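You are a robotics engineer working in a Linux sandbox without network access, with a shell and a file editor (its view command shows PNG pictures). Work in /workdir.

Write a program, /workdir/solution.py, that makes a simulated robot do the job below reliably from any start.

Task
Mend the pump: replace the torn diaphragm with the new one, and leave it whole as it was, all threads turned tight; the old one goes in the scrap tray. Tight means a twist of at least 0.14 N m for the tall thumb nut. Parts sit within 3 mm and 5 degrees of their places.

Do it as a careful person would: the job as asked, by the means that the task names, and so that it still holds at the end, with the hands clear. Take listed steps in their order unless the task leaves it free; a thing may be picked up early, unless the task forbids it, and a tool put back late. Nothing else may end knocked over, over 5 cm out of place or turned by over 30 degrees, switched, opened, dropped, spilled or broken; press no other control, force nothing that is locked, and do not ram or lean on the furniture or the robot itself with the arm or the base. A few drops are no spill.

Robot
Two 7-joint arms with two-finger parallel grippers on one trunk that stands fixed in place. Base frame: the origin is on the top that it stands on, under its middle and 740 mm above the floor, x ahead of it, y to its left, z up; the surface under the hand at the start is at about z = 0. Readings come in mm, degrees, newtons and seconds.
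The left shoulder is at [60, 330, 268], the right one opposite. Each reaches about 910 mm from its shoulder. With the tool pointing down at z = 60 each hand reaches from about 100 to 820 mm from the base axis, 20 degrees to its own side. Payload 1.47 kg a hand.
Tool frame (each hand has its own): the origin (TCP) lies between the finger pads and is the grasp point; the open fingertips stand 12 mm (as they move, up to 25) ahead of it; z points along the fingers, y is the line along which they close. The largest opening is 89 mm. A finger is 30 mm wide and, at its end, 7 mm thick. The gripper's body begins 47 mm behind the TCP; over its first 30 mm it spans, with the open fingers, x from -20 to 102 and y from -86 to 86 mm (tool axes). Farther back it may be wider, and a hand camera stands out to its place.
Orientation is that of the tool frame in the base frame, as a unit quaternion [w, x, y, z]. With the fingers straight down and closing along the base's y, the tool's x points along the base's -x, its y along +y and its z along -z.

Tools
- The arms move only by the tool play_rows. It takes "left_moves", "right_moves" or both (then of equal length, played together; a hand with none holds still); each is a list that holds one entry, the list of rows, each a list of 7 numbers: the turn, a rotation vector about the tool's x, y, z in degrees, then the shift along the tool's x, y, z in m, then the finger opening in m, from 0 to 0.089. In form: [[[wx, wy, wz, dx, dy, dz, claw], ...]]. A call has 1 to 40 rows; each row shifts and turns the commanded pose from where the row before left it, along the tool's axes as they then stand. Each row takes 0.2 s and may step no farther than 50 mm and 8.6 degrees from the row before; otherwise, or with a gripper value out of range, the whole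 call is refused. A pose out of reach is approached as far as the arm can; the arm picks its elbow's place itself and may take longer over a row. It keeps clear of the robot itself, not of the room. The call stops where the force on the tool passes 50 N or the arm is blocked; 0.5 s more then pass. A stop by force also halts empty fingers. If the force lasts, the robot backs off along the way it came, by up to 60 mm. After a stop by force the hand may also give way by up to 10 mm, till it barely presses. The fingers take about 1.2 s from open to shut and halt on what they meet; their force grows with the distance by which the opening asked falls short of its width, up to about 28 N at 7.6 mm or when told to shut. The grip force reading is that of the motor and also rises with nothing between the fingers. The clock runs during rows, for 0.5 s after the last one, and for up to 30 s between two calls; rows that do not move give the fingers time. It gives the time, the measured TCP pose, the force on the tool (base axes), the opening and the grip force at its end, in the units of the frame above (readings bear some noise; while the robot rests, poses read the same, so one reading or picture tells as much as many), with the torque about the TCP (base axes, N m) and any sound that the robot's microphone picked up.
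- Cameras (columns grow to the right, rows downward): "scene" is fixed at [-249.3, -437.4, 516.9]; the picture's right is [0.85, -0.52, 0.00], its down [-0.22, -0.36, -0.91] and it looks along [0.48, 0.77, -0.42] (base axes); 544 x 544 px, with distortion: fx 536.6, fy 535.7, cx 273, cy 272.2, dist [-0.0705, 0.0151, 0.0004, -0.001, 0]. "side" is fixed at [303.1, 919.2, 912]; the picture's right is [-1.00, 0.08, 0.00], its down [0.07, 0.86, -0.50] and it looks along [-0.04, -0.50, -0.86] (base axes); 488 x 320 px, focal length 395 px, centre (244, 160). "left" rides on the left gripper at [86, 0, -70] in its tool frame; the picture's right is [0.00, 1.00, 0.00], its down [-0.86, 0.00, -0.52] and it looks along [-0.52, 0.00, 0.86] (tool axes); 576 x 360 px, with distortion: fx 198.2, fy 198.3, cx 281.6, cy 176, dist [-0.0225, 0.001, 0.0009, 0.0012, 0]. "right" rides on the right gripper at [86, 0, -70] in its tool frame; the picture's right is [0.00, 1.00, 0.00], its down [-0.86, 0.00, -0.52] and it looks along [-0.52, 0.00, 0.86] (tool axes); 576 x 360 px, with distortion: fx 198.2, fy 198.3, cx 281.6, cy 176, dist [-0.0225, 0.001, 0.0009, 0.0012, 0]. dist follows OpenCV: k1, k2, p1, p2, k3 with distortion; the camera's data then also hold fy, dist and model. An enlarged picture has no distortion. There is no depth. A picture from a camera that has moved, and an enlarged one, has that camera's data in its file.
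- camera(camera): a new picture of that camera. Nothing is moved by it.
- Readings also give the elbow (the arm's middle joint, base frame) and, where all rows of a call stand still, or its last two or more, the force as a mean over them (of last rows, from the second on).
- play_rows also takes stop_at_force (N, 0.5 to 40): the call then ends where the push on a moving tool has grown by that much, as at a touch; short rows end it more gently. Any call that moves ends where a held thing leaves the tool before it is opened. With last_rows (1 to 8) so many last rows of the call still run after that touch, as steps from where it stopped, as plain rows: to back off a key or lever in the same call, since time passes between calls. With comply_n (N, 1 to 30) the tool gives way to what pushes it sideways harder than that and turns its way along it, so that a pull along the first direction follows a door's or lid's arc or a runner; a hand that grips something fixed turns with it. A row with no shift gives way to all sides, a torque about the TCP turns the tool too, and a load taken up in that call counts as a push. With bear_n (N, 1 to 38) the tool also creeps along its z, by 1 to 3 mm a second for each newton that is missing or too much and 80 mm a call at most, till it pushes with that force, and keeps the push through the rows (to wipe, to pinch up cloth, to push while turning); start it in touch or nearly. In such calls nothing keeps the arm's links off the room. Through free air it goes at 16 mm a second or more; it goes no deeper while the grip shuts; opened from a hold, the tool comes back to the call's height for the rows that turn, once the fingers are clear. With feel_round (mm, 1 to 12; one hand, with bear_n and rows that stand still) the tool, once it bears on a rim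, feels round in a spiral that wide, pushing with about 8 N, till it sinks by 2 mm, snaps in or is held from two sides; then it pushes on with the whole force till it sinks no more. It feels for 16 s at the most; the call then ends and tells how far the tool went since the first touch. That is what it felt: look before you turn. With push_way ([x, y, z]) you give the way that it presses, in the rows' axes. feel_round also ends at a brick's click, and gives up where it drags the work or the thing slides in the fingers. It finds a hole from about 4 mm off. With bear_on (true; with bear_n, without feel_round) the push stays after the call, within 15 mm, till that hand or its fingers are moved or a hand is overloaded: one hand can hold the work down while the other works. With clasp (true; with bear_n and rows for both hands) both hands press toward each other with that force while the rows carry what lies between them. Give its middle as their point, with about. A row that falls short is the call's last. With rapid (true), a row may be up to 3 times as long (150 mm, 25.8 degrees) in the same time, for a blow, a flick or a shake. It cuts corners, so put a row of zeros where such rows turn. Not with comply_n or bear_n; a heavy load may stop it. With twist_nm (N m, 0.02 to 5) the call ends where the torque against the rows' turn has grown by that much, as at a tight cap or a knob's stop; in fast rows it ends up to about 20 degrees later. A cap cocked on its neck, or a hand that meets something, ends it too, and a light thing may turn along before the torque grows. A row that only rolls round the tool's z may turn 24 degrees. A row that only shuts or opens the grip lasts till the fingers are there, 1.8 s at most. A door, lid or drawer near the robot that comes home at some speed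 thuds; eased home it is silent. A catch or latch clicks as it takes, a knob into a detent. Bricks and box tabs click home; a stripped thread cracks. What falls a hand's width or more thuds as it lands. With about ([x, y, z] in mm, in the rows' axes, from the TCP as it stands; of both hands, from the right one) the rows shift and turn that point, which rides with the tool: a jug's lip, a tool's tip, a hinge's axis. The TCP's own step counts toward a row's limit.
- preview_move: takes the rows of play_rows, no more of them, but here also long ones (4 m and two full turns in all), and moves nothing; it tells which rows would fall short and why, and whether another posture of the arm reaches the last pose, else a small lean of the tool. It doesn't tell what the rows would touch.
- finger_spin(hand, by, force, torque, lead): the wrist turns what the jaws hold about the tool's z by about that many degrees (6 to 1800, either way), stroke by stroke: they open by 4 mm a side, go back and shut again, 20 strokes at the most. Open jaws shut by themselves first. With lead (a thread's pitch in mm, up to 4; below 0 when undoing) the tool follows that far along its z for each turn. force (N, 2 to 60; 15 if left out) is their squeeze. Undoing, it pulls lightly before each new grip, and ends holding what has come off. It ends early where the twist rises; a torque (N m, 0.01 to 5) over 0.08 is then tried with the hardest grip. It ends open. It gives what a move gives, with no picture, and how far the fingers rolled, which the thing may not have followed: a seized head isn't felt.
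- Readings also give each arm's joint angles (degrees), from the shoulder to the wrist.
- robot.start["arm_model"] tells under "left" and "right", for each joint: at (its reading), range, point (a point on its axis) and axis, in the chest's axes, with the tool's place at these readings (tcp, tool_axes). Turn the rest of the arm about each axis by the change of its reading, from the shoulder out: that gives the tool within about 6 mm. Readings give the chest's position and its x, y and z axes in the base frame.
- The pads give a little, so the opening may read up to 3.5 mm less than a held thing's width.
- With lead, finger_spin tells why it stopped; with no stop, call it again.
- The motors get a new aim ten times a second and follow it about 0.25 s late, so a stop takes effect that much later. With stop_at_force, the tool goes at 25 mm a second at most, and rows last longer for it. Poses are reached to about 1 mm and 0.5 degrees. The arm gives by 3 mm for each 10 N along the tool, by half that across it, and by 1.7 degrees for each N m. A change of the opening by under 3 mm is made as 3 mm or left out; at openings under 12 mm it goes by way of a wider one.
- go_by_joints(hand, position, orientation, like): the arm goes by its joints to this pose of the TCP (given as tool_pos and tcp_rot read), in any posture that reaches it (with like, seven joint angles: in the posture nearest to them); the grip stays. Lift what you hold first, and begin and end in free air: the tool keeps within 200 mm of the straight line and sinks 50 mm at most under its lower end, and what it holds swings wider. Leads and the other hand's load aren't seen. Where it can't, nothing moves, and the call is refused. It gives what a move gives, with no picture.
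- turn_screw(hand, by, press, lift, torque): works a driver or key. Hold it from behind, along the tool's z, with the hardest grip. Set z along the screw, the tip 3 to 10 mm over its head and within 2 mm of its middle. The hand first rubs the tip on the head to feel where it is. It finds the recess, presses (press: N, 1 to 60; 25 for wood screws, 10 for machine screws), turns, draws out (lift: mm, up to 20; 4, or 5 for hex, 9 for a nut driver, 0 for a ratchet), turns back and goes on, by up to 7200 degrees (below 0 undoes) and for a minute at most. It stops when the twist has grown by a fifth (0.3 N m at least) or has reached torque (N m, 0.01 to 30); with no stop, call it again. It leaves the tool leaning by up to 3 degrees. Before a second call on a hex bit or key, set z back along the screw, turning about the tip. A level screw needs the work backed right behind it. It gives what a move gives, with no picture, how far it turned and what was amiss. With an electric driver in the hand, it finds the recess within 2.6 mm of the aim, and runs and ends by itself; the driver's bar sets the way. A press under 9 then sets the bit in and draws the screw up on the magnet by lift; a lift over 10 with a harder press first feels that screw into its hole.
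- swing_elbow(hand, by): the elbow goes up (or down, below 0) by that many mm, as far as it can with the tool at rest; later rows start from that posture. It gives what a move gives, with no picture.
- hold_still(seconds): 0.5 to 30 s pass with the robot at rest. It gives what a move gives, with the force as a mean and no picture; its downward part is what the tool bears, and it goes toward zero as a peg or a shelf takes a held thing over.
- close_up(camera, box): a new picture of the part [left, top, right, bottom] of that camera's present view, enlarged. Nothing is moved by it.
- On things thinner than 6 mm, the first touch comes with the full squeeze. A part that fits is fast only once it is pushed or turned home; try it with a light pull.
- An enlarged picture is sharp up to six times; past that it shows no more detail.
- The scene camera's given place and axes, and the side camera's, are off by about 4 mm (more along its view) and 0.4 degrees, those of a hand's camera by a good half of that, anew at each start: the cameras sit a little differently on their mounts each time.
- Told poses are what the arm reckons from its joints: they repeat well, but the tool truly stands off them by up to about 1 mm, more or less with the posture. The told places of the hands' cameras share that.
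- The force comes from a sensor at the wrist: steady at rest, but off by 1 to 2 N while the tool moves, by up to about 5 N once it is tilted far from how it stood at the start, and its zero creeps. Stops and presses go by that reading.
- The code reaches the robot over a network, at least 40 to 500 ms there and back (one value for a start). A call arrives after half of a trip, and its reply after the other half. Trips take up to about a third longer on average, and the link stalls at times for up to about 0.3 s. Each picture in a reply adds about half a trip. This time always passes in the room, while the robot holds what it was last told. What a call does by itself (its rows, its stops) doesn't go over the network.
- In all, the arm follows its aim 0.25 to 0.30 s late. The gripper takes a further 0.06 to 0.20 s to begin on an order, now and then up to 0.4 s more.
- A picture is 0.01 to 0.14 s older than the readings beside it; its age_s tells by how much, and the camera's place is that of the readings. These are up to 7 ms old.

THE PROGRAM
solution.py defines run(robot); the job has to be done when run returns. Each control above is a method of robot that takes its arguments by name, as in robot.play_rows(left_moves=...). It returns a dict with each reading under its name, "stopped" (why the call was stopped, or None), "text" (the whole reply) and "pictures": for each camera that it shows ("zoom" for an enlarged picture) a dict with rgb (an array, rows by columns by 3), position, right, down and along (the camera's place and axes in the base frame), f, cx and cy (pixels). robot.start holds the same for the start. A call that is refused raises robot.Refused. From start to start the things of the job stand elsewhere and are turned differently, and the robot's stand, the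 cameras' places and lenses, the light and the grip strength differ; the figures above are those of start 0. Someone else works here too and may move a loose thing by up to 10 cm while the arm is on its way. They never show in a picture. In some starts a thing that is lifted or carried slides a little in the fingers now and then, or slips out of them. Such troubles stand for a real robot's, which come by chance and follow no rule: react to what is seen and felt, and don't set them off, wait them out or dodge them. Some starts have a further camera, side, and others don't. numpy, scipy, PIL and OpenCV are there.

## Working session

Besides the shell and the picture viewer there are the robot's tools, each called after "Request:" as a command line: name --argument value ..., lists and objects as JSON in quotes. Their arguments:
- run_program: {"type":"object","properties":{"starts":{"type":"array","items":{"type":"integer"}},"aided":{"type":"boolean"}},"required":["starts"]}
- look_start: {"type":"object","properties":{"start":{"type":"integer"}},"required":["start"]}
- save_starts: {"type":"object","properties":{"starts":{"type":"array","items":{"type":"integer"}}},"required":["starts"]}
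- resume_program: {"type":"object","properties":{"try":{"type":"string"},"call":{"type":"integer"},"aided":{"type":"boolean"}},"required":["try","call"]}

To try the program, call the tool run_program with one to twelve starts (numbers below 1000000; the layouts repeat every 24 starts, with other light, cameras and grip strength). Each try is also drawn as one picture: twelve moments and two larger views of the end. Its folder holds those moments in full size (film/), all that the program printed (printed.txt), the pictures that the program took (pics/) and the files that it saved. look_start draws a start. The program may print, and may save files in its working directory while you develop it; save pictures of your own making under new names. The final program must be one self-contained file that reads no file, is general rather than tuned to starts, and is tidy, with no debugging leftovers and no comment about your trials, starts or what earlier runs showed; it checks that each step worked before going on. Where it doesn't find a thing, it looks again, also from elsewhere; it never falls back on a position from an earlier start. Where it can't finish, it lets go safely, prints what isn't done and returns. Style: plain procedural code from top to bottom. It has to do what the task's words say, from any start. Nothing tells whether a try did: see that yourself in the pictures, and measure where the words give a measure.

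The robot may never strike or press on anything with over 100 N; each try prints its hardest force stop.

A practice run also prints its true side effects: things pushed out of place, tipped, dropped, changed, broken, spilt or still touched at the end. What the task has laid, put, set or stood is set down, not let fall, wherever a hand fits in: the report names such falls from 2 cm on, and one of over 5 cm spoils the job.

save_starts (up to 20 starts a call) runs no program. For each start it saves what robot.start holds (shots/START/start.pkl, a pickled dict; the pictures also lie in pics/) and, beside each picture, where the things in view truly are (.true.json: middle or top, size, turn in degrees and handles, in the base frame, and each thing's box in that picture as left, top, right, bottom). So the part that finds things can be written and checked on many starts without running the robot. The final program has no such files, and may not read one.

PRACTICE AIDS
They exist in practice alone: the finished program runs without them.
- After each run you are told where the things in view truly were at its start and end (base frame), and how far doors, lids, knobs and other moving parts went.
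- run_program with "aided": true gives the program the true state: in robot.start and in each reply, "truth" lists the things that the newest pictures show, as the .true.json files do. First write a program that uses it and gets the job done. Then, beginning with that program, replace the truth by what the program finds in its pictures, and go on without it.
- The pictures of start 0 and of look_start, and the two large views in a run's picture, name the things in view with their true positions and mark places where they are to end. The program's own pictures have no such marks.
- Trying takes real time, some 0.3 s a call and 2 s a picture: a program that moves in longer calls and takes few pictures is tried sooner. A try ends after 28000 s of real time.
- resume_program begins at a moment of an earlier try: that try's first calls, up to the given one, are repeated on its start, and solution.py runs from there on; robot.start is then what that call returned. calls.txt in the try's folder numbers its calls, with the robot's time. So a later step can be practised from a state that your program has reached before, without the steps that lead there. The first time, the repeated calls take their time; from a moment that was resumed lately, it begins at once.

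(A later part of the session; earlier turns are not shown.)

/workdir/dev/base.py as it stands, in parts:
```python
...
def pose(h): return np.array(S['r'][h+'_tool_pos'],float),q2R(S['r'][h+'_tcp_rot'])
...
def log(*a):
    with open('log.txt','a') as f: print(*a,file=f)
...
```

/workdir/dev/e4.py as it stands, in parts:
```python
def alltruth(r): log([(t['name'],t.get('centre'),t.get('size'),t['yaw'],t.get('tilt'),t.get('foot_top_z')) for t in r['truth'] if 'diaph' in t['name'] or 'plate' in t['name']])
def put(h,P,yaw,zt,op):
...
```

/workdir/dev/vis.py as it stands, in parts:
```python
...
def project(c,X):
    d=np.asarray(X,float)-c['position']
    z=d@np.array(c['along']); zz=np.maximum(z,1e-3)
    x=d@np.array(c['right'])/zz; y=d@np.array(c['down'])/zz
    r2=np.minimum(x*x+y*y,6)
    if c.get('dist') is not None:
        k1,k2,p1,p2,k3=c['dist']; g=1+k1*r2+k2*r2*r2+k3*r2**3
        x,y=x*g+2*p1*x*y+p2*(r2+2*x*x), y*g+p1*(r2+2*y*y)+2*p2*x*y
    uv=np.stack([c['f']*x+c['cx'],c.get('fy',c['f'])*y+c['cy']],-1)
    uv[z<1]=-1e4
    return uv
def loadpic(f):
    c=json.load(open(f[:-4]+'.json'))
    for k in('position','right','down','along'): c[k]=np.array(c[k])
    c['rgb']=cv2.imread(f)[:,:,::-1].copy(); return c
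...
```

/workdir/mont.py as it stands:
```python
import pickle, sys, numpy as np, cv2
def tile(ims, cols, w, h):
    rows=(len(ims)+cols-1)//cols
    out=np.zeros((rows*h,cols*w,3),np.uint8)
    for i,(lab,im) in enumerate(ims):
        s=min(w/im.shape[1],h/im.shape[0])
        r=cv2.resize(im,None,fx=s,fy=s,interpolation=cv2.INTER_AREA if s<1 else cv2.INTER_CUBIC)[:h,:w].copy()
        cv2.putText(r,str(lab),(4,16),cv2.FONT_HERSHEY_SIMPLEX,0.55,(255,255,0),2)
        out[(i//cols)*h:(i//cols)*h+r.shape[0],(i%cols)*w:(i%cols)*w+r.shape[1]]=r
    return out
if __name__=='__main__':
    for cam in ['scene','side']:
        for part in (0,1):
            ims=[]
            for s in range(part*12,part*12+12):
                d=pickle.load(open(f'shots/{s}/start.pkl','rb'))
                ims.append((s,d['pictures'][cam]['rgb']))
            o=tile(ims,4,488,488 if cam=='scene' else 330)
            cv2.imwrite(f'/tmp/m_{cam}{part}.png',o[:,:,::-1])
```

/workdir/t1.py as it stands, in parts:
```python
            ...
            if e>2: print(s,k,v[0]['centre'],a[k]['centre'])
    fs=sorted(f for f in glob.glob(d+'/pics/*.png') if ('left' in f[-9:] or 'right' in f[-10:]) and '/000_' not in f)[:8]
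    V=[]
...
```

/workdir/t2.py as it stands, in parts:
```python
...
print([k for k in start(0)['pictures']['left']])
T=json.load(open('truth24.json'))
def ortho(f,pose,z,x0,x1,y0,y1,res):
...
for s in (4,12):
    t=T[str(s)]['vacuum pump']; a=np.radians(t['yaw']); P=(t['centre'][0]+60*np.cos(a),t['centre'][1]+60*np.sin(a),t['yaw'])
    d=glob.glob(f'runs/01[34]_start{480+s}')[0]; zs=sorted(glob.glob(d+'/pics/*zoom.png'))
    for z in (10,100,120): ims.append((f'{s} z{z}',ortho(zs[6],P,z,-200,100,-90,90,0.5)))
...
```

View /tmp/a.png

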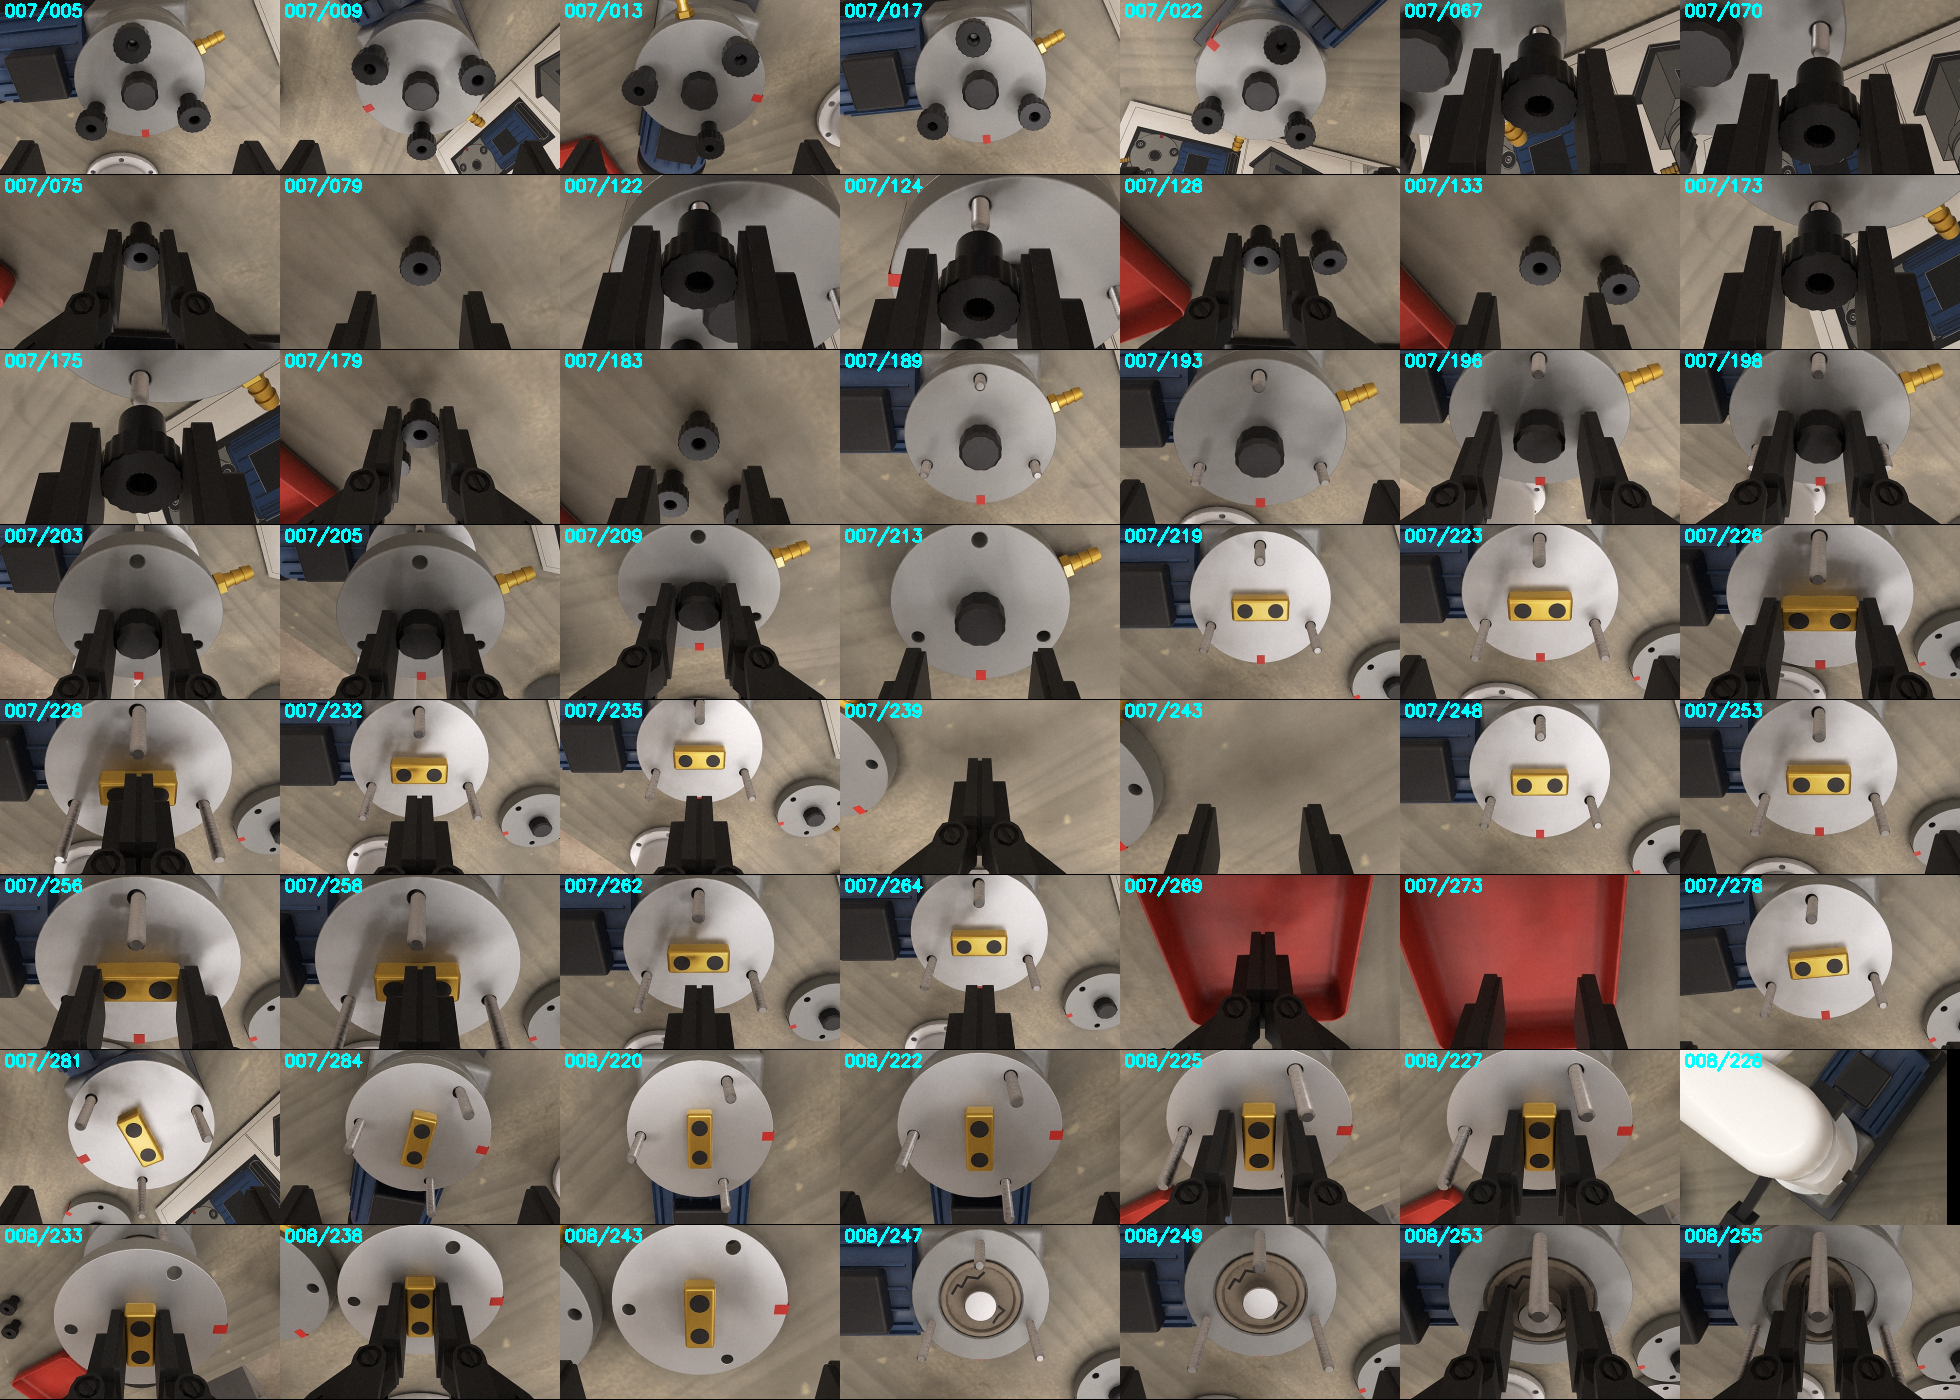

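```bash
mkdir -p /workdir/src && cd /workdir && cat > src/a_shapes.py <<'E'
"""Replace the diaphragm of the vacuum pump.

Lengths are in mm and angles in degrees. A pose is [x, y, z, yaw] in the base
frame: of a thing, the middle of its underside; of a hand, the TCP with the
fingers down and the camera toward yaw.
"""
import itertools
import re
from collections import namedtuple
from types import SimpleNamespace

import cv2
import numpy as np
from scipy.optimize import least_squares
from scipy.spatial.transform import Rotation


# ---------------------------------------------------------------- shapes

Solid = namedtuple("Solid", "x y half_x half_y radius low high paint sharp")


def unit(angle):
    return np.stack([np.cos(np.radians(angle)), np.sin(np.radians(angle))], -1)


def wrap(angle):
    return (angle + 180) % 360 - 180


def bearing(vector):
    return np.degrees(np.arctan2(vector[..., 1], vector[..., 0]))


def spin(yaw):
    c, s = unit(yaw)
    return np.array([[c, -s, 0], [s, c, 0], [0, 0, 1]])


def to_base(pose, points):
    return np.asarray(points, float) @ spin(pose[3]).T + pose[:3]


def to_local(pose, points):
    return (np.asarray(points, float) - pose[:3]) @ spin(pose[3])


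def disc(radius, low, high, paint, at=(0, 0), sharp=True):
    return Solid(*at, 0, 0, radius, low, high, paint, sharp)


def block(length, width, low, high, paint, at=(0, 0), sharp=True):
    return Solid(*at, length / 2, width / 2, 0, low, high, paint, sharp)


def shifted(solids, x, y, z):
    return [s._replace(x=s.x + x, y=s.y + y, low=s.low + z, high=s.high + z) for s in solids]


def side_gap(solid, points):
    x = np.abs(points[..., 0] - solid.x) - solid.half_x
    y = np.abs(points[..., 1] - solid.y) - solid.half_y
    return np.hypot(np.maximum(x, 0), np.maximum(y, 0)) + np.minimum(np.maximum(x, y), 0) - solid.radius


def gap(solids, points):
    """Distance from each point to the nearest solid, below zero inside. Flat marks don't count."""
    least = np.full(points.shape[:-1], np.inf)
    for s in solids:
        if s.high > s.low:
            side, up = side_gap(s, points), np.maximum(s.low - points[..., 2], points[..., 2] - s.high)
            outside = np.hypot(np.maximum(side, 0), np.maximum(up, 0))
            least = np.minimum(least, outside + np.minimum(np.maximum(side, up), 0))
    return least


def outline(solid, height, spacing):
    """Points round a solid at one height, and the bearings of their outward normals."""
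    if solid.radius:
        normals = np.linspace(0, 360, int(np.clip(6.3 * solid.radius / spacing, 12, 72)), endpoint=False)
        points = solid.radius * unit(normals)
    else:
        half, points, normals = np.array([solid.half_x, solid.half_y]), [], []
        for normal in (0, 90, 180, 270):
            count = int(np.clip(2 * np.abs(unit(normal + 90)) @ half / spacing, 2, 14))
            points += [half * (unit(normal) + k * unit(normal + 90)) for k in np.linspace(-0.8, 0.8, count)]
            normals += [normal] * count
    return np.column_stack([np.add(points, [solid.x, solid.y]), np.full(len(points), height)]), np.array(normals)


STUDS = 39 * unit(np.array([90, 205, 335]))
STUD_TOP = 155
MARK = (0, -44.8)

PUMP = [block(230, 110, 0, 8, "dark", (-60, 0)),
        block(92, 92, 8, 94, "case", sharp=False),
        block(86, 80, 8, 76, "blue", (-92, 0), sharp=False),
        block(86, 50, 76, 92, "blue", (-92, 0), sharp=False),
        block(24, 76, 8, 90, "dark", (-147, 0), sharp=False),
        block(42, 42, 92, 112, "dark", (-85, 0)),
        disc(48, 94, 105, "metal"),
        disc(29.5, 105, 105, "metal"),
        *[disc(3, 105, STUD_TOP, None, at) for at in STUDS]]
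PLATE = [disc(48, 0, 16, "metal"),
         *[disc(3.8, 16, 16, None, at) for at in STUDS],
         block(6, 6.4, 16, 16, "red", MARK),
         block(38, 16, 16, 27, "brass"),
         *[disc(5.2, 27, 27, "dark", (x, 0)) for x in (-10, 10)]]
HEAD = [disc(48, 0, 20, "metal"),
        *[disc(3.8, 20, 20, None, at) for at in STUDS],
        block(6, 6.4, 20, 20, "red", MARK),
        *[disc(4, 6, 14, "brass", r * unit(25), sharp=False) for r in (53, 59, 65)],
        disc(13, 20, 36, "dark")]
NUT = [disc(6.5, 0, 16, "dark"), disc(11, 16, 26, "dark"), disc(3.6, 26, 26, "dark")]
NEW = [disc(28, 0, 4.5, "dark"), disc(11, 4.5, 14.5, "metal")]
TORN = [disc(28, 0, 4.5, "worn"), disc(11, 4.5, 14.5, "metal")]
BOARD = [block(100, 100, 0, 18, "wood")]
TRAY = [block(130, 110, 0, 4, "red", sharp=False),
        *[block(130, 3, 4, 25, "red", (0, y)) for y in (-53.5, 53.5)],
        *[block(3, 110, 4, 25, "red", (x, 0)) for x in (-63.5, 63.5)]]
LEAFLET = [block(420, 193 - 0.72 * z, z, z + 53, "print", sharp=False) for z in range(0, 265, 53)]
E
cat > src/b_vision.py <<'E'


# ---------------------------------------------------------------- seeing

CAMERA_AT = np.array([86, 0, -70])
CAMERA_AXES = np.array([[0, 1, 0], [-0.856, 0, -0.517], [-0.517, 0, 0.856]])

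# Brightness, redness, blueness and busyness as logarithms against the table's: (mean, spread).
PAINTS = {
    "table": ((0, 0, 0, 0), (0.3, 0.08, 0.08, 9)),
    "dark": ((-0.9, -0.05, 0.17, 0), (0.45, 0.15, 0.17, 9)),
    "case": ((-0.1, -0.04, 0.12, 0), (0.5, 0.1, 0.12, 9)),
    "metal": ((0.3, -0.05, 0.19, 0), (0.45, 0.1, 0.11, 9)),
    "blue": ((-0.65, -0.38, 0.6, 0), (0.5, 0.17, 0.2, 9)),
    "red": ((-0.1, 1.0, 0.1, 0), (0.5, 0.35, 0.25, 9)),
    "brass": ((0.1, 0.2, -0.8, 0), (0.5, 0.18, 0.35, 9)),
    "wood": ((0.45, 0.1, -0.25, 0), (0.3, 0.08, 0.13, 9)),
    "worn": ((-0.2, 0.1, -0.05, 0), (0.4, 0.1, 0.12, 9)),
    "print": ((0.3, -0.03, 0.12, 2.0), (0.7, 0.2, 0.2, 0.7)),
}


def project(pic, points, mount=None):
    """Pixels of base-frame points. The mount is the camera's error: a shift and a turn in its own axes."""
    mount = pic["mount"] if mount is None else mount
    seen = (points - pic["position"]) @ pic["axes"].T - mount[:3]
    seen = seen - np.cross(np.radians(mount[3:]), seen)
    depth = np.maximum(seen[..., 2], 1e-3)
    x, y = np.clip(seen[..., 0] / depth, -2.5, 2.5), np.clip(seen[..., 1] / depth, -2.5, 2.5)
    if pic.get("dist") is not None:
        k1, k2, p1, p2, k3 = pic["dist"]
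        r2 = x * x + y * y
        gain = 1 + r2 * (k1 + r2 * (k2 + r2 * k3))
        x, y = x * gain + 2 * p1 * x * y + p2 * (r2 + 2 * x * x), y * gain + 2 * p2 * x * y + p1 * (r2 + 2 * y * y)
    return np.stack([pic["f"] * x + pic["cx"], pic.get("fy", pic["f"]) * y + pic["cy"]], -1)


def sample(image, pixels):
    return cv2.remap(image, pixels.astype(np.float32), None, cv2.INTER_LINEAR)


def level_grid(centre, reach, step, height):
    offsets = step * np.arange(-reach, reach + 1)
    x, y = np.meshgrid(centre[0] + offsets, centre[1] + offsets, indexing="ij")
    return np.stack([x, y, np.full(x.shape, height)], -1)


def hand_outline(opening):
    """Corners of the hand's convex pieces in the tool frame."""
    inner, tip = opening / 2, 24.5 - 12.5 * (opening / 89) ** 2.5
    pieces = [[(x, y, z) for x in (-38, 42) for y in (-64, 64) for z in (-68, -72)]]
    for side in (-1, 1):
        for section in ([(inner, tip), (inner + 8, tip), (inner, tip - 45), (inner + 8, tip - 45)],
                        [(inner, tip - 19), (inner + 17, tip - 19), (inner, tip - 62), (inner + 19, tip - 62)],
                        [(inner, tip - 50), (inner + 26, tip - 45), (8, -72), (inner + 45, -72)]):
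            pieces.append([(x, side * y, z) for x in (-17, 18) for y, z in section])
    return [np.array(piece, float) for piece in pieces]


def prepare(pic, mount, opening, hiding=()):
    """A hand camera's picture, with its colours taken against the table's and the hand masked out."""
    pic = dict(pic, mount=mount, position=np.array(pic["position"], float),
               axes=np.array([pic["right"], pic["down"], pic["along"]], float))
    own = [(piece - CAMERA_AT) @ CAMERA_AXES.T @ pic["axes"] + pic["position"] for piece in hand_outline(opening)]
    pic["clear"] = np.ones(pic["rgb"].shape[:2], np.float32)
    for piece in [*own, *hiding]:
        cv2.fillConvexPoly(pic["clear"], cv2.convexHull(project(pic, piece).astype(np.int32)), 0)
    pic["log"] = np.log(pic["rgb"].astype(np.float32) + 8)
    smooth = cv2.GaussianBlur(pic["log"], (0, 0), 0.7)
    bright = smooth.mean(-1)
    busy = np.log(cv2.GaussianBlur(np.abs(bright - cv2.GaussianBlur(bright, (0, 0), 2)), (0, 0), 4) + 0.004)
    colour = np.dstack([bright, smooth[..., 0] - smooth[..., 1], smooth[..., 2] - smooth[..., 1], busy])
    pixels = project(pic, level_grid((150, 0), 70, 8, 0)[30:110])
    table = sample(colour, pixels)[sample(pic["clear"], pixels) > 0.99]
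    if len(table) < 100:
        table = colour[pic["clear"] > 0]
    pic["colour"] = colour - np.median(table, 0)
    return pic


def patches(solids, spacing):
    """Points on the top faces of a shape and on the table round it, as (point, paint)."""
    found = []
    for s in solids:
        reach = int((max(s.half_x, s.half_y) + s.radius) / spacing) + 1
        points = level_grid((s.x, s.y), reach, spacing, s.high).reshape(-1, 3)
        keep = side_gap(s, points) < -min(2, min(s.half_x, s.half_y) / 2 + s.radius / 2)
        for other in solids[solids.index(s) + 1:]:
            keep &= (side_gap(other, points) > 1) | (other.high < s.high)
        found += [(point, s.paint) for point in points[keep] if s.paint]
    return found


def rims(solids, spacing):
    """Points on the sharp edges of a shape that no other piece covers, with their normals' bearings."""
    pairs = [outline(s, height, spacing) for s in solids if s.sharp for height in {s.low, s.high}]
    points, normals = np.vstack([p for p, _ in pairs]), np.concatenate([n for _, n in pairs])
    bare = gap(solids, points + np.column_stack([unit(normals), np.full(len(points), 0.5)])) > 0
    return points[bare], normals[bare]


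def in_sight(solids, pose, points, eye):
    toward = to_local(pose, eye) - points
    toward /= np.linalg.norm(toward, axis=1, keepdims=True)
    return gap(solids, points[:, None] + np.geomspace(1.5, 120, 30)[:, None] * toward[:, None]).min(1) > -0.15


def paint_map(pics, paint, grid):
    """How well the pictures show a paint at the points of a grid, from -1 to 1."""
    mean, spread = PAINTS[paint]
    total, count = 0, 0
    for pic in pics:
        pixels = project(pic, grid)
        clear = sample(pic["clear"], pixels) > 0.99
        miss = (((sample(pic["colour"], pixels) - np.float32(mean)) / np.float32(spread)) ** 2).sum(-1)
        total, count = total + clear * (1.4 * np.exp(-miss / 4) - 0.4), count + clear
    return total / np.maximum(count, min(len(pics), 2))


def edge_maps(pics, grid, step):
    """The cosine and the sine of twice the bearing of the edges that show on a grid."""
    maps = 0
    for pic in pics:
        pixels = project(pic, grid)
        blur = 0.5 * step * pic["f"] / np.linalg.norm(grid.mean((0, 1)) - pic["position"])
        view = cv2.GaussianBlur(sample(cv2.GaussianBlur(pic["log"], (0, 0), blur), pixels), (0, 0), 0.6)
        dx, dy = np.gradient(view, axis=(0, 1))
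        clear = cv2.erode(sample(pic["clear"], pixels), np.ones((5, 5))) > 0.99
        strength = (dx * dx + dy * dy).sum(-1) + 0.004
        maps = maps + np.array([(dx * dx - dy * dy).sum(-1), 2 * (dx * dy).sum(-1)]) * clear / strength
    return maps / len(pics)


def search(pics, solids, guess, span, step, yaws, edges=True):
    """Scores of a shape on a grid of places round a guess, with the best yaw at each."""
    size = max(np.hypot(abs(s.x) + s.half_x, abs(s.y) + s.half_y) + s.radius for s in solids)
    marks = patches(solids, max(size / 14, 2.5))
    if guess[2] + solids[0].low < 2:
        margin = 8 + 0.1 * size
        rim = solids[0]._replace(radius=max(s.radius for s in solids) + margin) if solids[0].radius else \
            solids[0]._replace(half_x=solids[0].half_x + margin, half_y=solids[0].half_y + margin)
        marks += [(point, "table") for point in outline(rim, 0, size / 4)[0]]
    pad, reach = int(1.2 * size / step + 12 / step) + 2, int(span / step)
    grids = {}

    def grid(height):
        return grids.setdefault(height, level_grid(guess, reach + pad, step, guess[2] + height))

    names = sorted({(paint, point[2]) for point, paint in marks})
    maps = [paint_map(pics, paint, grid(height)) for paint, height in names]
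    points = np.array([point for point, _ in marks])
    layer = np.array([names.index((paint, point[2])) for point, paint in marks])
    paints = [paint for _, paint in marks]
    weight = np.array([paints.count(paint) ** -0.7 for paint in paints])
    weight /= weight.sum()
    normals = np.zeros(0)
    if edges:
        rim, normals = rims(solids, max(size / 20, 2.5))
        shown = np.any([in_sight(solids, guess, rim, pic["position"]) for pic in pics], 0) if len(yaws) == 1 \
            else gap(solids, rim + [0, 0, 2]) > 0.5
        rim, normals = rim[shown], normals[shown]
        heights, index = np.unique(rim[:, 2], return_inverse=True)
        layer = np.concatenate([layer, len(maps) + 2 * index, len(maps) + 2 * index + 1])
        maps += [m for height in heights for m in edge_maps(pics, grid(height), step)]
        points = np.vstack([points, rim, rim])
    windows = np.lib.stride_tricks.sliding_window_view(np.float32(maps), (2 * reach + 1,) * 2, axis=(1, 2))
    scores = []
    for yaw in yaws:
        i, j = np.round(points @ spin(yaw).T / step).astype(int).T[:2] + pad
        weights = np.concatenate([weight, *(unit(2 * (normals + yaw)).T / max(len(normals), 1))])
        scores.append(np.tensordot(np.float32(weights), windows[layer, i, j], 1) / (1 + edges))
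    places = level_grid(guess, reach, step, guess[2])
    return np.dstack([places, np.asarray(yaws)[np.argmax(scores, 0)]]), np.max(scores, 0)


def best_of(poses, scores):
    return poses.reshape(-1, 4)[scores.argmax()], scores.max()


def match_edges(pic, solids, pose, reach):
    """For the shape's edges in sight: the points, their normals in the picture and the edges found along them."""
    points, normals = rims(solids, 2)
    shown = in_sight(solids, pose, points, pic["position"])
    points, normals = points[shown], normals[shown]
    pixels = project(pic, to_base(pose, points))
    along = project(pic, to_base(pose, points + np.column_stack([unit(normals + 90), 0 * normals]))) - pixels
    across = along[:, ::-1] * [1, -1] / np.maximum(np.linalg.norm(along, axis=1, keepdims=True), 1e-9)
    scale = pic["f"] / np.maximum((to_base(pose, points) - pic["position"]) @ pic["axes"][2], 1)
    offsets = np.linspace(-1, 1, 33) * np.maximum(reach * scale, 2.5)[:, None]
    line = pixels[:, None] + offsets[..., None] * across[:, None]
    smooth = cv2.GaussianBlur(np.sqrt(np.float32(pic["rgb"])), (0, 0), 1)
    slope = np.linalg.norm(sample(smooth, line + across[:, None]) - sample(smooth, line - across[:, None]), axis=-1)
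    peaks = (slope[:, 1:-1] >= slope[:, :-2]) & (slope[:, 1:-1] > slope[:, 2:])
    pick = (slope[:, 1:-1] * peaks * (1 - 0.6 * np.linspace(-1, 1, 33)[1:-1] ** 2)).argmax(1) + 1
    rows = np.arange(len(points))
    clear = sample(pic["clear"], line).min(1) > 0.99
    strength = np.minimum(slope[rows, pick] * peaks[rows, pick - 1], 1.5) / 1.5
    return points[clear], (across / scale[:, None])[clear], line[rows, pick][clear], strength[clear]


def refine(pics, solids, pose, slack=(9, 9, 0.5, 9), mount_slack=0):
    """Fit a shape to the edges in the pictures: its pose, the camera's mount and the share of edges that fit."""
    first = np.concatenate([pose, pics[0]["mount"]])
    slack = np.concatenate([slack, mount_slack * np.repeat([1, 0.1], 3)])
    free, values = slack > 0, first.copy()

    def misses(values):
        return [((project(pic, to_base(values[:4], points), values[4:]) - found) * across).sum(1)
                for pic, (points, across, found, _) in zip(pics, matches)]

    def costs(part):
        values[free] = part
        miss = np.concatenate(misses(values)) / (0.2 * reach)
        fit = np.sign(miss) * np.sqrt(np.log1p(miss ** 2)) * strength * 3 / reach / np.sqrt(len(miss) / len(pics) / 9)
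        return np.concatenate([fit, (part - first[free]) / slack[free]])

    for reach in (3, 2.5, 2, 1.5, 1.2):
        matches = [match_edges(dict(pic, mount=values[4:]), solids, values[:4], reach) for pic in pics]
        strength = np.concatenate([match[3] for match in matches])
        if len(strength) < 12:
            return pose, first[4:], 0
        values[free] = least_squares(costs, values[free], max_nfev=12).x
    good = (np.abs(np.concatenate(misses(values))) < 0.6) & (strength > 0.2)
    return values[:4], values[4:], good.mean()
E
cat > vt.py <<'E'
import sys,json,glob,time,os
sys.path.insert(0,'dev')
import vis
from mont import tile
exec(open('src/a_shapes.py').read()+open('src/b_vision.py').read())
T=json.load(open('truth24.json'))
def load(f,opening=89,mount=np.zeros(6)):
    return prepare(vis.loadpic(f),mount,opening)
def rundir(s): return glob.glob(f'runs/01[34]_start{480+s}')[0]
def survey(s):
    fs=sorted(f for f in glob.glob(rundir(s)+'/pics/*.png') if ('left' in f[-9:] or 'right' in f[-10:]) and '/000_' not in f)[:8]
    return [load(f) for f in fs]
def zooms(s): return sorted(glob.glob(rundir(s)+'/pics/*zoom.png'))
def tp(s,name):
    t=T[str(s)].get(name)
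    if not t: return None
    p=np.array([*t['centre'][:2],t['foot_top_z'][0],t['yaw']],float)
    if name=='vacuum pump': p[:2]+=60*unit(p[3])
    return p
WHOLE=PUMP+shifted(PLATE,0,0,105)+shifted(HEAD,0,0,121)+[x for at in STUDS for x in shifted(NUT,*at,141)]
def draw(pic,solids=None,pose=None,k=1,mask=True,im=None):
    if im is None:
        im=pic['rgb'][:,:,::-1].copy()
        if mask: im[pic['clear']<0.5,0]=140
        im=cv2.resize(im,None,fx=k,fy=k,interpolation=cv2.INTER_CUBIC)
    if solids:
        if any(s.sharp for s in solids):
            P,N=rims(solids,2); P=P[in_sight(solids,pose,P,pic['position'])]
        else: P=np.array([p for p,_ in patches(solids,15)])
        for u in (project(pic,to_base(pose,P))+0.5)*k-0.5: cv2.circle(im,(int(u[0]*8),int(u[1]*8)),4,(0,255,0),-1,cv2.LINE_AA,3)
    return im
E
cat > t3.py <<'E'
from vt import *
ims=[]
for s in (4,12):
    zs=zooms(s); pics=[load(f) for f in zs[6:9]]
    t=time.time(); pose,mount,q=refine(pics,WHOLE,tp(s,'vacuum pump'),mount_slack=2.5); print(pose.round(2),tp(s,'vacuum pump').round(1),mount.round(2),q,time.time()-t)
    ims+=[(s,draw(dict(p,mount=mount),WHOLE,pose)) for p in pics]
pics=survey(4)
ims+=[(4,draw(p,LEAFLET,tp(4,'pump leaflet'))) for p in (pics[1],pics[4],pics[7])]
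zs=zooms(4)
ims+=[(4,draw(load(zs[0]))),(4,draw(load(zs[2],0))),(4,draw(load(zs[9]),BOARD+shifted(NEW,0,0,18),tp(4,'spares board')))]
cv2.imwrite('/tmp/a.png',tile(ims,3,576,360))
E
python3 t3.py
```

```text
[ 3.1911e+02  3.0025e+02 -2.0000e-02 -8.3850e+01] [318.3 300.3   0.  -84. ] [-0.42  0.88 -0.19 -0.17  0.12  0.08] 0.6844130853110969 0.5242776870727539
[ 3.2930e+02  2.9868e+02 -3.0000e-02 -8.0690e+01] [329.4 297.7   0.  -81. ] [ 0.9  -0.18 -1.11 -0.17 -0.2  -0.13] 0.6634676903390915 0.5137429237365723
```

View /tmp/a.png

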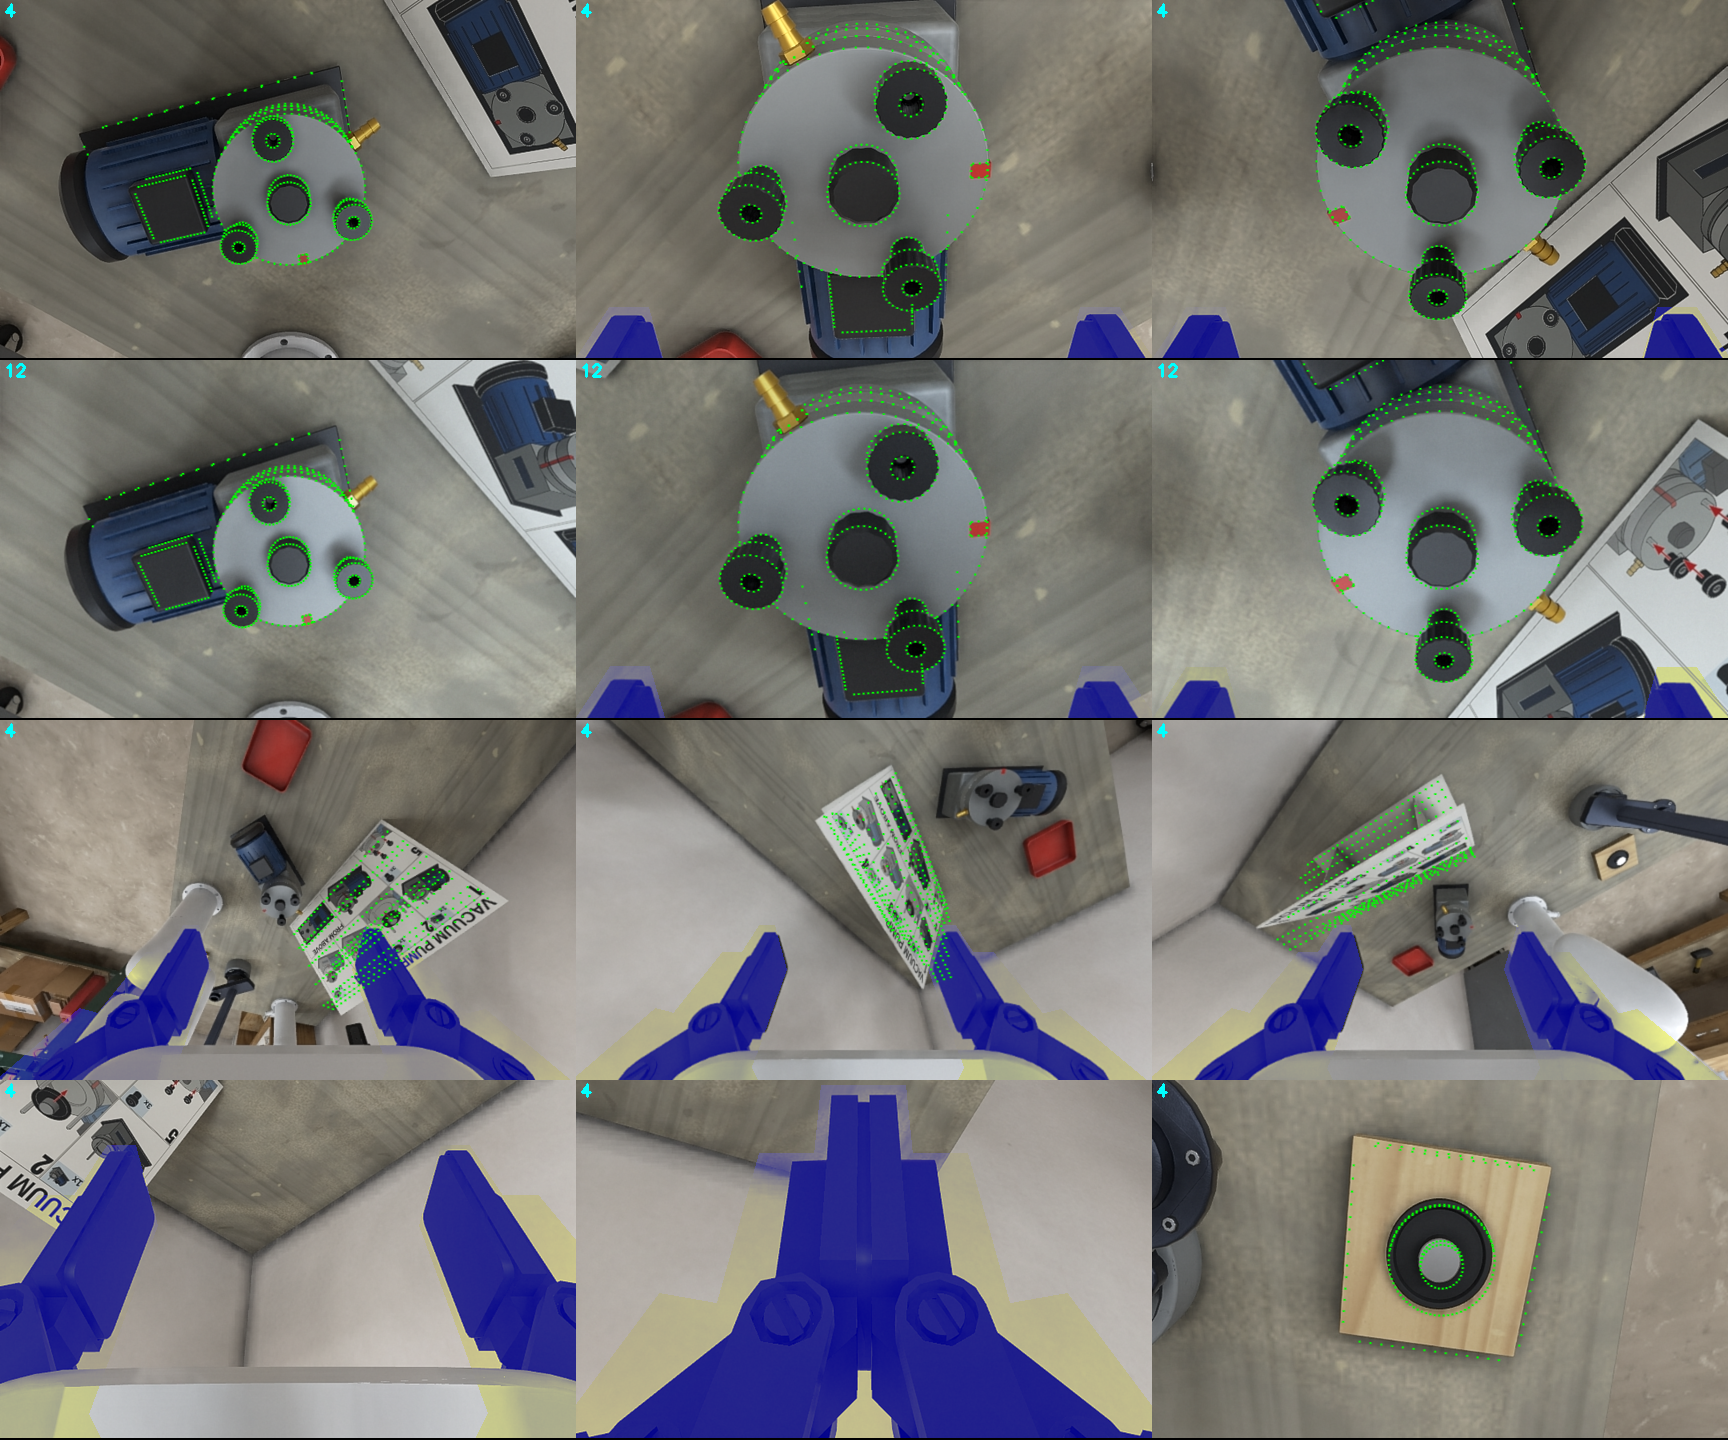

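```bash
cd /workdir && cat >> vt.py <<'E'
np.set_printoptions(suppress=True,precision=2,linewidth=200)
def rimstats(acc,pics,solids,pose,mount):
    for pic in pics:
        pic=dict(pic,mount=mount); P,A,F,W=match_edges(pic,solids,pose,1.5)
        if not len(P): continue
        u=project(pic,to_base(pose,P)); r=((F-u)*A).sum(1)
        for k,s in enumerate(solids):
            if not s.sharp: continue
            for z in {s.low,s.high}:
                m=(abs(side_gap(s,P))<1e-6)&(abs(P[:,2]-z)<1e-6)
                if not m.any(): continue
                Q=P[m]; e=1e-2; n=np.stack([(side_gap(s,Q+d)-side_gap(s,Q-d))/2/e for d in np.eye(3)*e],1)
                J=np.stack([((project(pic,to_base(pose,Q+d))-u[m])*A[m]).sum(1) for d in (n,[1,0,0],[0,1,0],[0,0,1])],1)
                acc.setdefault((k,z),[]).append(np.column_stack([J,r[m],W[m]]))
def report(acc,solids):
    for (k,z),L in sorted(acc.items()):
        D=np.vstack(L); J,r,W=D[:,:4],D[:,4],D[:,5]; x=np.zeros(4)
        for i in range(10):
            w=W/np.sqrt(1+((r-J@x)/0.3)**2); x=np.linalg.solve((J*w[:,None]**2).T@J+0.5*np.eye(4),(J*w[:,None]**2).T@r)
        s=solids[k]; print(f'{k:2d} z={z:5.1f} at({s.x:.0f},{s.y:.0f}) r={s.radius} h={s.half_x},{s.half_y} n={len(D)} dr,dx,dy,dz={x} W={W.mean():.2f} good={((abs(r)<.6)&(W>.2)).mean():.2f}')
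E
cat > t4.py <<'E'
from vt import *
acc={}; M={}
for s in range(24):
    zs=zooms(s); pics=[load(f) for f in zs[6:9]]
    pose,mount,q=refine(pics,WHOLE,tp(s,'vacuum pump'),mount_slack=2.5); print(s,pose-tp(s,'vacuum pump'),mount,round(q,2)); M[s]=(pose.tolist(),mount.tolist())
    rimstats(acc,pics,WHOLE,pose,mount)
report(acc,WHOLE)
json.dump(M,open('mounts.json','w'))
# leaflet lean
for s in (4,11,13):
    pics=survey(s); L=tp(s,'pump leaflet'); best=[]
    for y0 in range(-100,-60,4):
        for lean in range(20,45,1):
            x,t=np.meshgrid(np.linspace(-190,190,96),np.linspace(15,250,60)); P=to_base(L,np.stack([x,y0+t*np.tan(np.radians(lean)),t],-1)); V=[]
            for p in pics:
                u=project(p,P); c=sample(p['clear'],u)>0.99; v=sample(p['colour'][...,0].copy(),u); V.append(np.where(c,v-v[c].mean() if c.sum() else 0,0))
            V=np.array(V); best.append((((V.sum(0)**2).sum()-(V**2).sum())/(V**2).sum(),y0,lean))
    print(s,sorted(best)[-2:])
E
python3 t4.py
```

```text
0 [-0.47  0.15 -0.17  0.05] [-0.14  0.21 -4.96  0.3   0.05  0.03] 0.68
1 [ 0.91  0.49 -0.01 -0.25] [-0.88  0.3  -0.16 -0.11  0.08  0.07] 0.64
2 [ 0.1  -0.89 -0.05 -0.44] [-0.81 -0.56 -1.95 -0.6   0.25  0.17] 0.71
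3 [ 0.13  1.64  0.1  -0.05] [-2.6  -0.87  2.38  0.11  0.23  0.19] 0.65
4 [ 0.84 -0.08 -0.02  0.15] [-0.42  0.88 -0.19 -0.17  0.12  0.08] 0.68
5 [ 0.01 -0.39  0.14 -0.39] [-1.97 -2.05  2.83 -0.2   0.08  0.08] 0.65
6 [ 0.27 -0.36 -0.16  0.03] [ 2.87 -0.8  -5.24 -0.41  0.03 -0.03] 0.66
7 [1.02 0.48 0.03 0.18] [ 2.16 -0.52  0.58 -0.15  0.07  0.01] 0.65
8 [-0.97  0.68  0.06 -0.16] [ 0.98 -0.72  1.12 -0.37 -0.05 -0.05] 0.67
9 [-0.81 -0.9  -0.11  0.19] [-2.33  2.41 -1.79 -0.06 -0.03  0.02] 0.53
10 [ 0.91  1.5  -0.06 -0.36] [-0.86  0.64 -1.4  -0.21  0.01  0.02] 0.73
11 [0.68 0.73 0.06 0.2 ] [ 1.82 -0.52  1.57 -0.28  0.22  0.1 ] 0.71
12 [-0.09  0.94 -0.03  0.31] [ 0.9  -0.18 -1.11 -0.17 -0.2  -0.13] 0.66
13 [-0.83 -0.04  0.04 -0.64] [ 1.15 -1.5   0.39  0.   -0.02 -0.03] 0.67
14 [-0.45  0.15  0.07 -0.26] [ 2.07 -1.03  1.36 -0.02 -0.2  -0.16] 0.67
15 [ 0.35 -0.35 -0.09 -0.62] [-0.33  0.52 -2.3   0.31 -0.01 -0.  ] 0.67
16 [ 0.7   1.18  0.06 -0.28] [ 0.71 -1.77  0.79 -0.29 -0.08 -0.06] 0.67
17 [ 1.18  1.14  0.07 -0.05] [-0.18  2.26  3.61 -0.06 -0.07 -0.04] 0.64
18 [ 0.98  0.51 -0.13  0.18] [-0.14 -0.31 -4.11 -0.43  0.09  0.06] 0.69
19 [ 0.95  0.74  0.12 -0.38] [-0.49 -1.6   2.9  -0.28  0.22  0.14] 0.65
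20 [ 1.27 -0.78  0.03  0.58] [ 0.13  0.35  1.35 -0.43  0.    0.  ] 0.67
21 [-0.51  1.74 -0.03 -0.76] [-0.31  1.74  0.13 -0.18 -0.11 -0.06] 0.69
22 [ 0.86  0.05 -0.11 -0.13] [ 1.25  1.95 -1.87 -0.38  0.08  0.03] 0.71
23 [ 1.22 -0.24  0.01 -0.51] [ 0.05 -2.05 -0.95 -0.09  0.01  0.  ] 0.69
 0 z=  0.0 at(-60,0) r=0 h=115.0,55.0 n=581 dr,dx,dy,dz=[-0.16  0.17  0.08  1.04] W=0.97 good=0.81
 0 z=  8.0 at(-60,0) r=0 h=115.0,55.0 n=1061 dr,dx,dy,dz=[ 0.07  0.23  0.09 -0.23] W=0.90 good=0.68
 5 z= 92.0 at(-85,0) r=0 h=21.0,21.0 n=1000 dr,dx,dy,dz=[-0.11 -0.63 -0.14 -2.18] W=0.74 good=0.49
 5 z=112.0 at(-85,0) r=0 h=21.0,21.0 n=3025 dr,dx,dy,dz=[ 0.54 -0.92 -0.04  0.24] W=0.56 good=0.27
 6 z= 94.0 at(0,0) r=48 h=0,0 n=1692 dr,dx,dy,dz=[ 0.21  0.2   0.01 -3.53] W=0.69 good=0.42
 6 z=105.0 at(0,0) r=48 h=0,0 n=3410 dr,dx,dy,dz=[ 0.22 -0.1  -0.03 -0.51] W=0.59 good=0.62
11 z=105.0 at(0,0) r=48 h=0,0 n=3410 dr,dx,dy,dz=[ 0.22 -0.1  -0.03 -0.51] W=0.59 good=0.62
11 z=121.0 at(0,0) r=48 h=0,0 n=3451 dr,dx,dy,dz=[-0.11 -0.17 -0.03 -0.24] W=0.56 good=0.68
15 z=121.0 at(0,-45) r=0 h=3.0,3.2 n=86 dr,dx,dy,dz=[-0.09  0.    0.09  0.17] W=0.66 good=0.55
19 z=121.0 at(0,0) r=48 h=0,0 n=3451 dr,dx,dy,dz=[-0.11 -0.17 -0.03 -0.24] W=0.56 good=0.68
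19 z=141.0 at(0,0) r=48 h=0,0 n=4295 dr,dx,dy,dz=[-0.11 -0.01 -0.03  0.23] W=0.91 good=0.89
23 z=141.0 at(0,-45) r=0 h=3.0,3.2 n=936 dr,dx,dy,dz=[ 0.21  0.01 -0.1   0.6 ] W=0.98 good=0.71
27 z=141.0 at(0,0) r=13 h=0,0 n=1442 dr,dx,dy,dz=[-0.41 -0.01  0.02  2.15] W=0.98 good=0.29
27 z=157.0 at(0,0) r=13 h=0,0 n=2880 dr,dx,dy,dz=[-0.23  0.05  0.03 -1.6 ] W=0.85 good=0.48
28 z=141.0 at(0,39) r=6.5 h=0,0 n=453 dr,dx,dy,dz=[0.3  0.03 0.18 0.7 ] W=0.99 good=0.97
29 z=157.0 at(0,39) r=11 h=0,0 n=1238 dr,dx,dy,dz=[-0.32 -0.    0.18  0.78] W=0.90 good=0.57
29 z=167.0 at(0,39) r=11 h=0,0 n=2448 dr,dx,dy,dz=[-0.15  0.06  0.24 -0.1 ] W=0.94 good=0.77
30 z=167.0 at(0,39) r=3.6 h=0,0 n=864 dr,dx,dy,dz=[-0.22  0.07  0.11 -0.08] W=0.97 good=0.87
31 z=141.0 at(-35,-16) r=6.5 h=0,0 n=571 dr,dx,dy,dz=[ 0.26 -0.14 -0.05  0.62] W=1.00 good=0.97
32 z=157.0 at(-35,-16) r=11 h=0,0 n=1265 dr,dx,dy,dz=[-0.31 -0.2  -0.07  0.54] W=0.86 good=0.54
32 z=167.0 at(-35,-16) r=11 h=0,0 n=2448 dr,dx,dy,dz=[-0.19 -0.12 -0.02 -0.07] W=0.86 good=0.77
33 z=167.0 at(-35,-16) r=3.6 h=0,0 n=864 dr,dx,dy,dz=[-0.29 -0.09 -0.06 -0.17] W=0.99 good=0.89
34 z=141.0 at(35,-16) r=6.5 h=0,0 n=453 dr,dx,dy,dz=[ 0.28  0.16 -0.06  0.69] W=1.00 good=0.96
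35 z=157.0 at(35,-16) r=11 h=0,0 n=1246 dr,dx,dy,dz=[-0.34  0.17 -0.06  0.64] W=0.91 good=0.58
35 z=167.0 at(35,-16) r=11 h=0,0 n=2448 dr,dx,dy,dz=[-0.22  0.24 -0.09  0.13] W=0.96 good=0.77
36 z=167.0 at(35,-16) r=3.6 h=0,0 n=864 dr,dx,dy,dz=[-0.23  0.16 -0.1  -0.06] W=0.97 good=0.89
4 [(np.float32(4.7007747), -96, 30), (np.float32(4.768259), -96, 29)]
11 [(np.float32(4.4986553), -100, 30), (np.float32(4.5341196), -96, 29)]
13 [(np.float32(4.3589854), -100, 29), (np.float32(4.4124904), -100, 30)]
```

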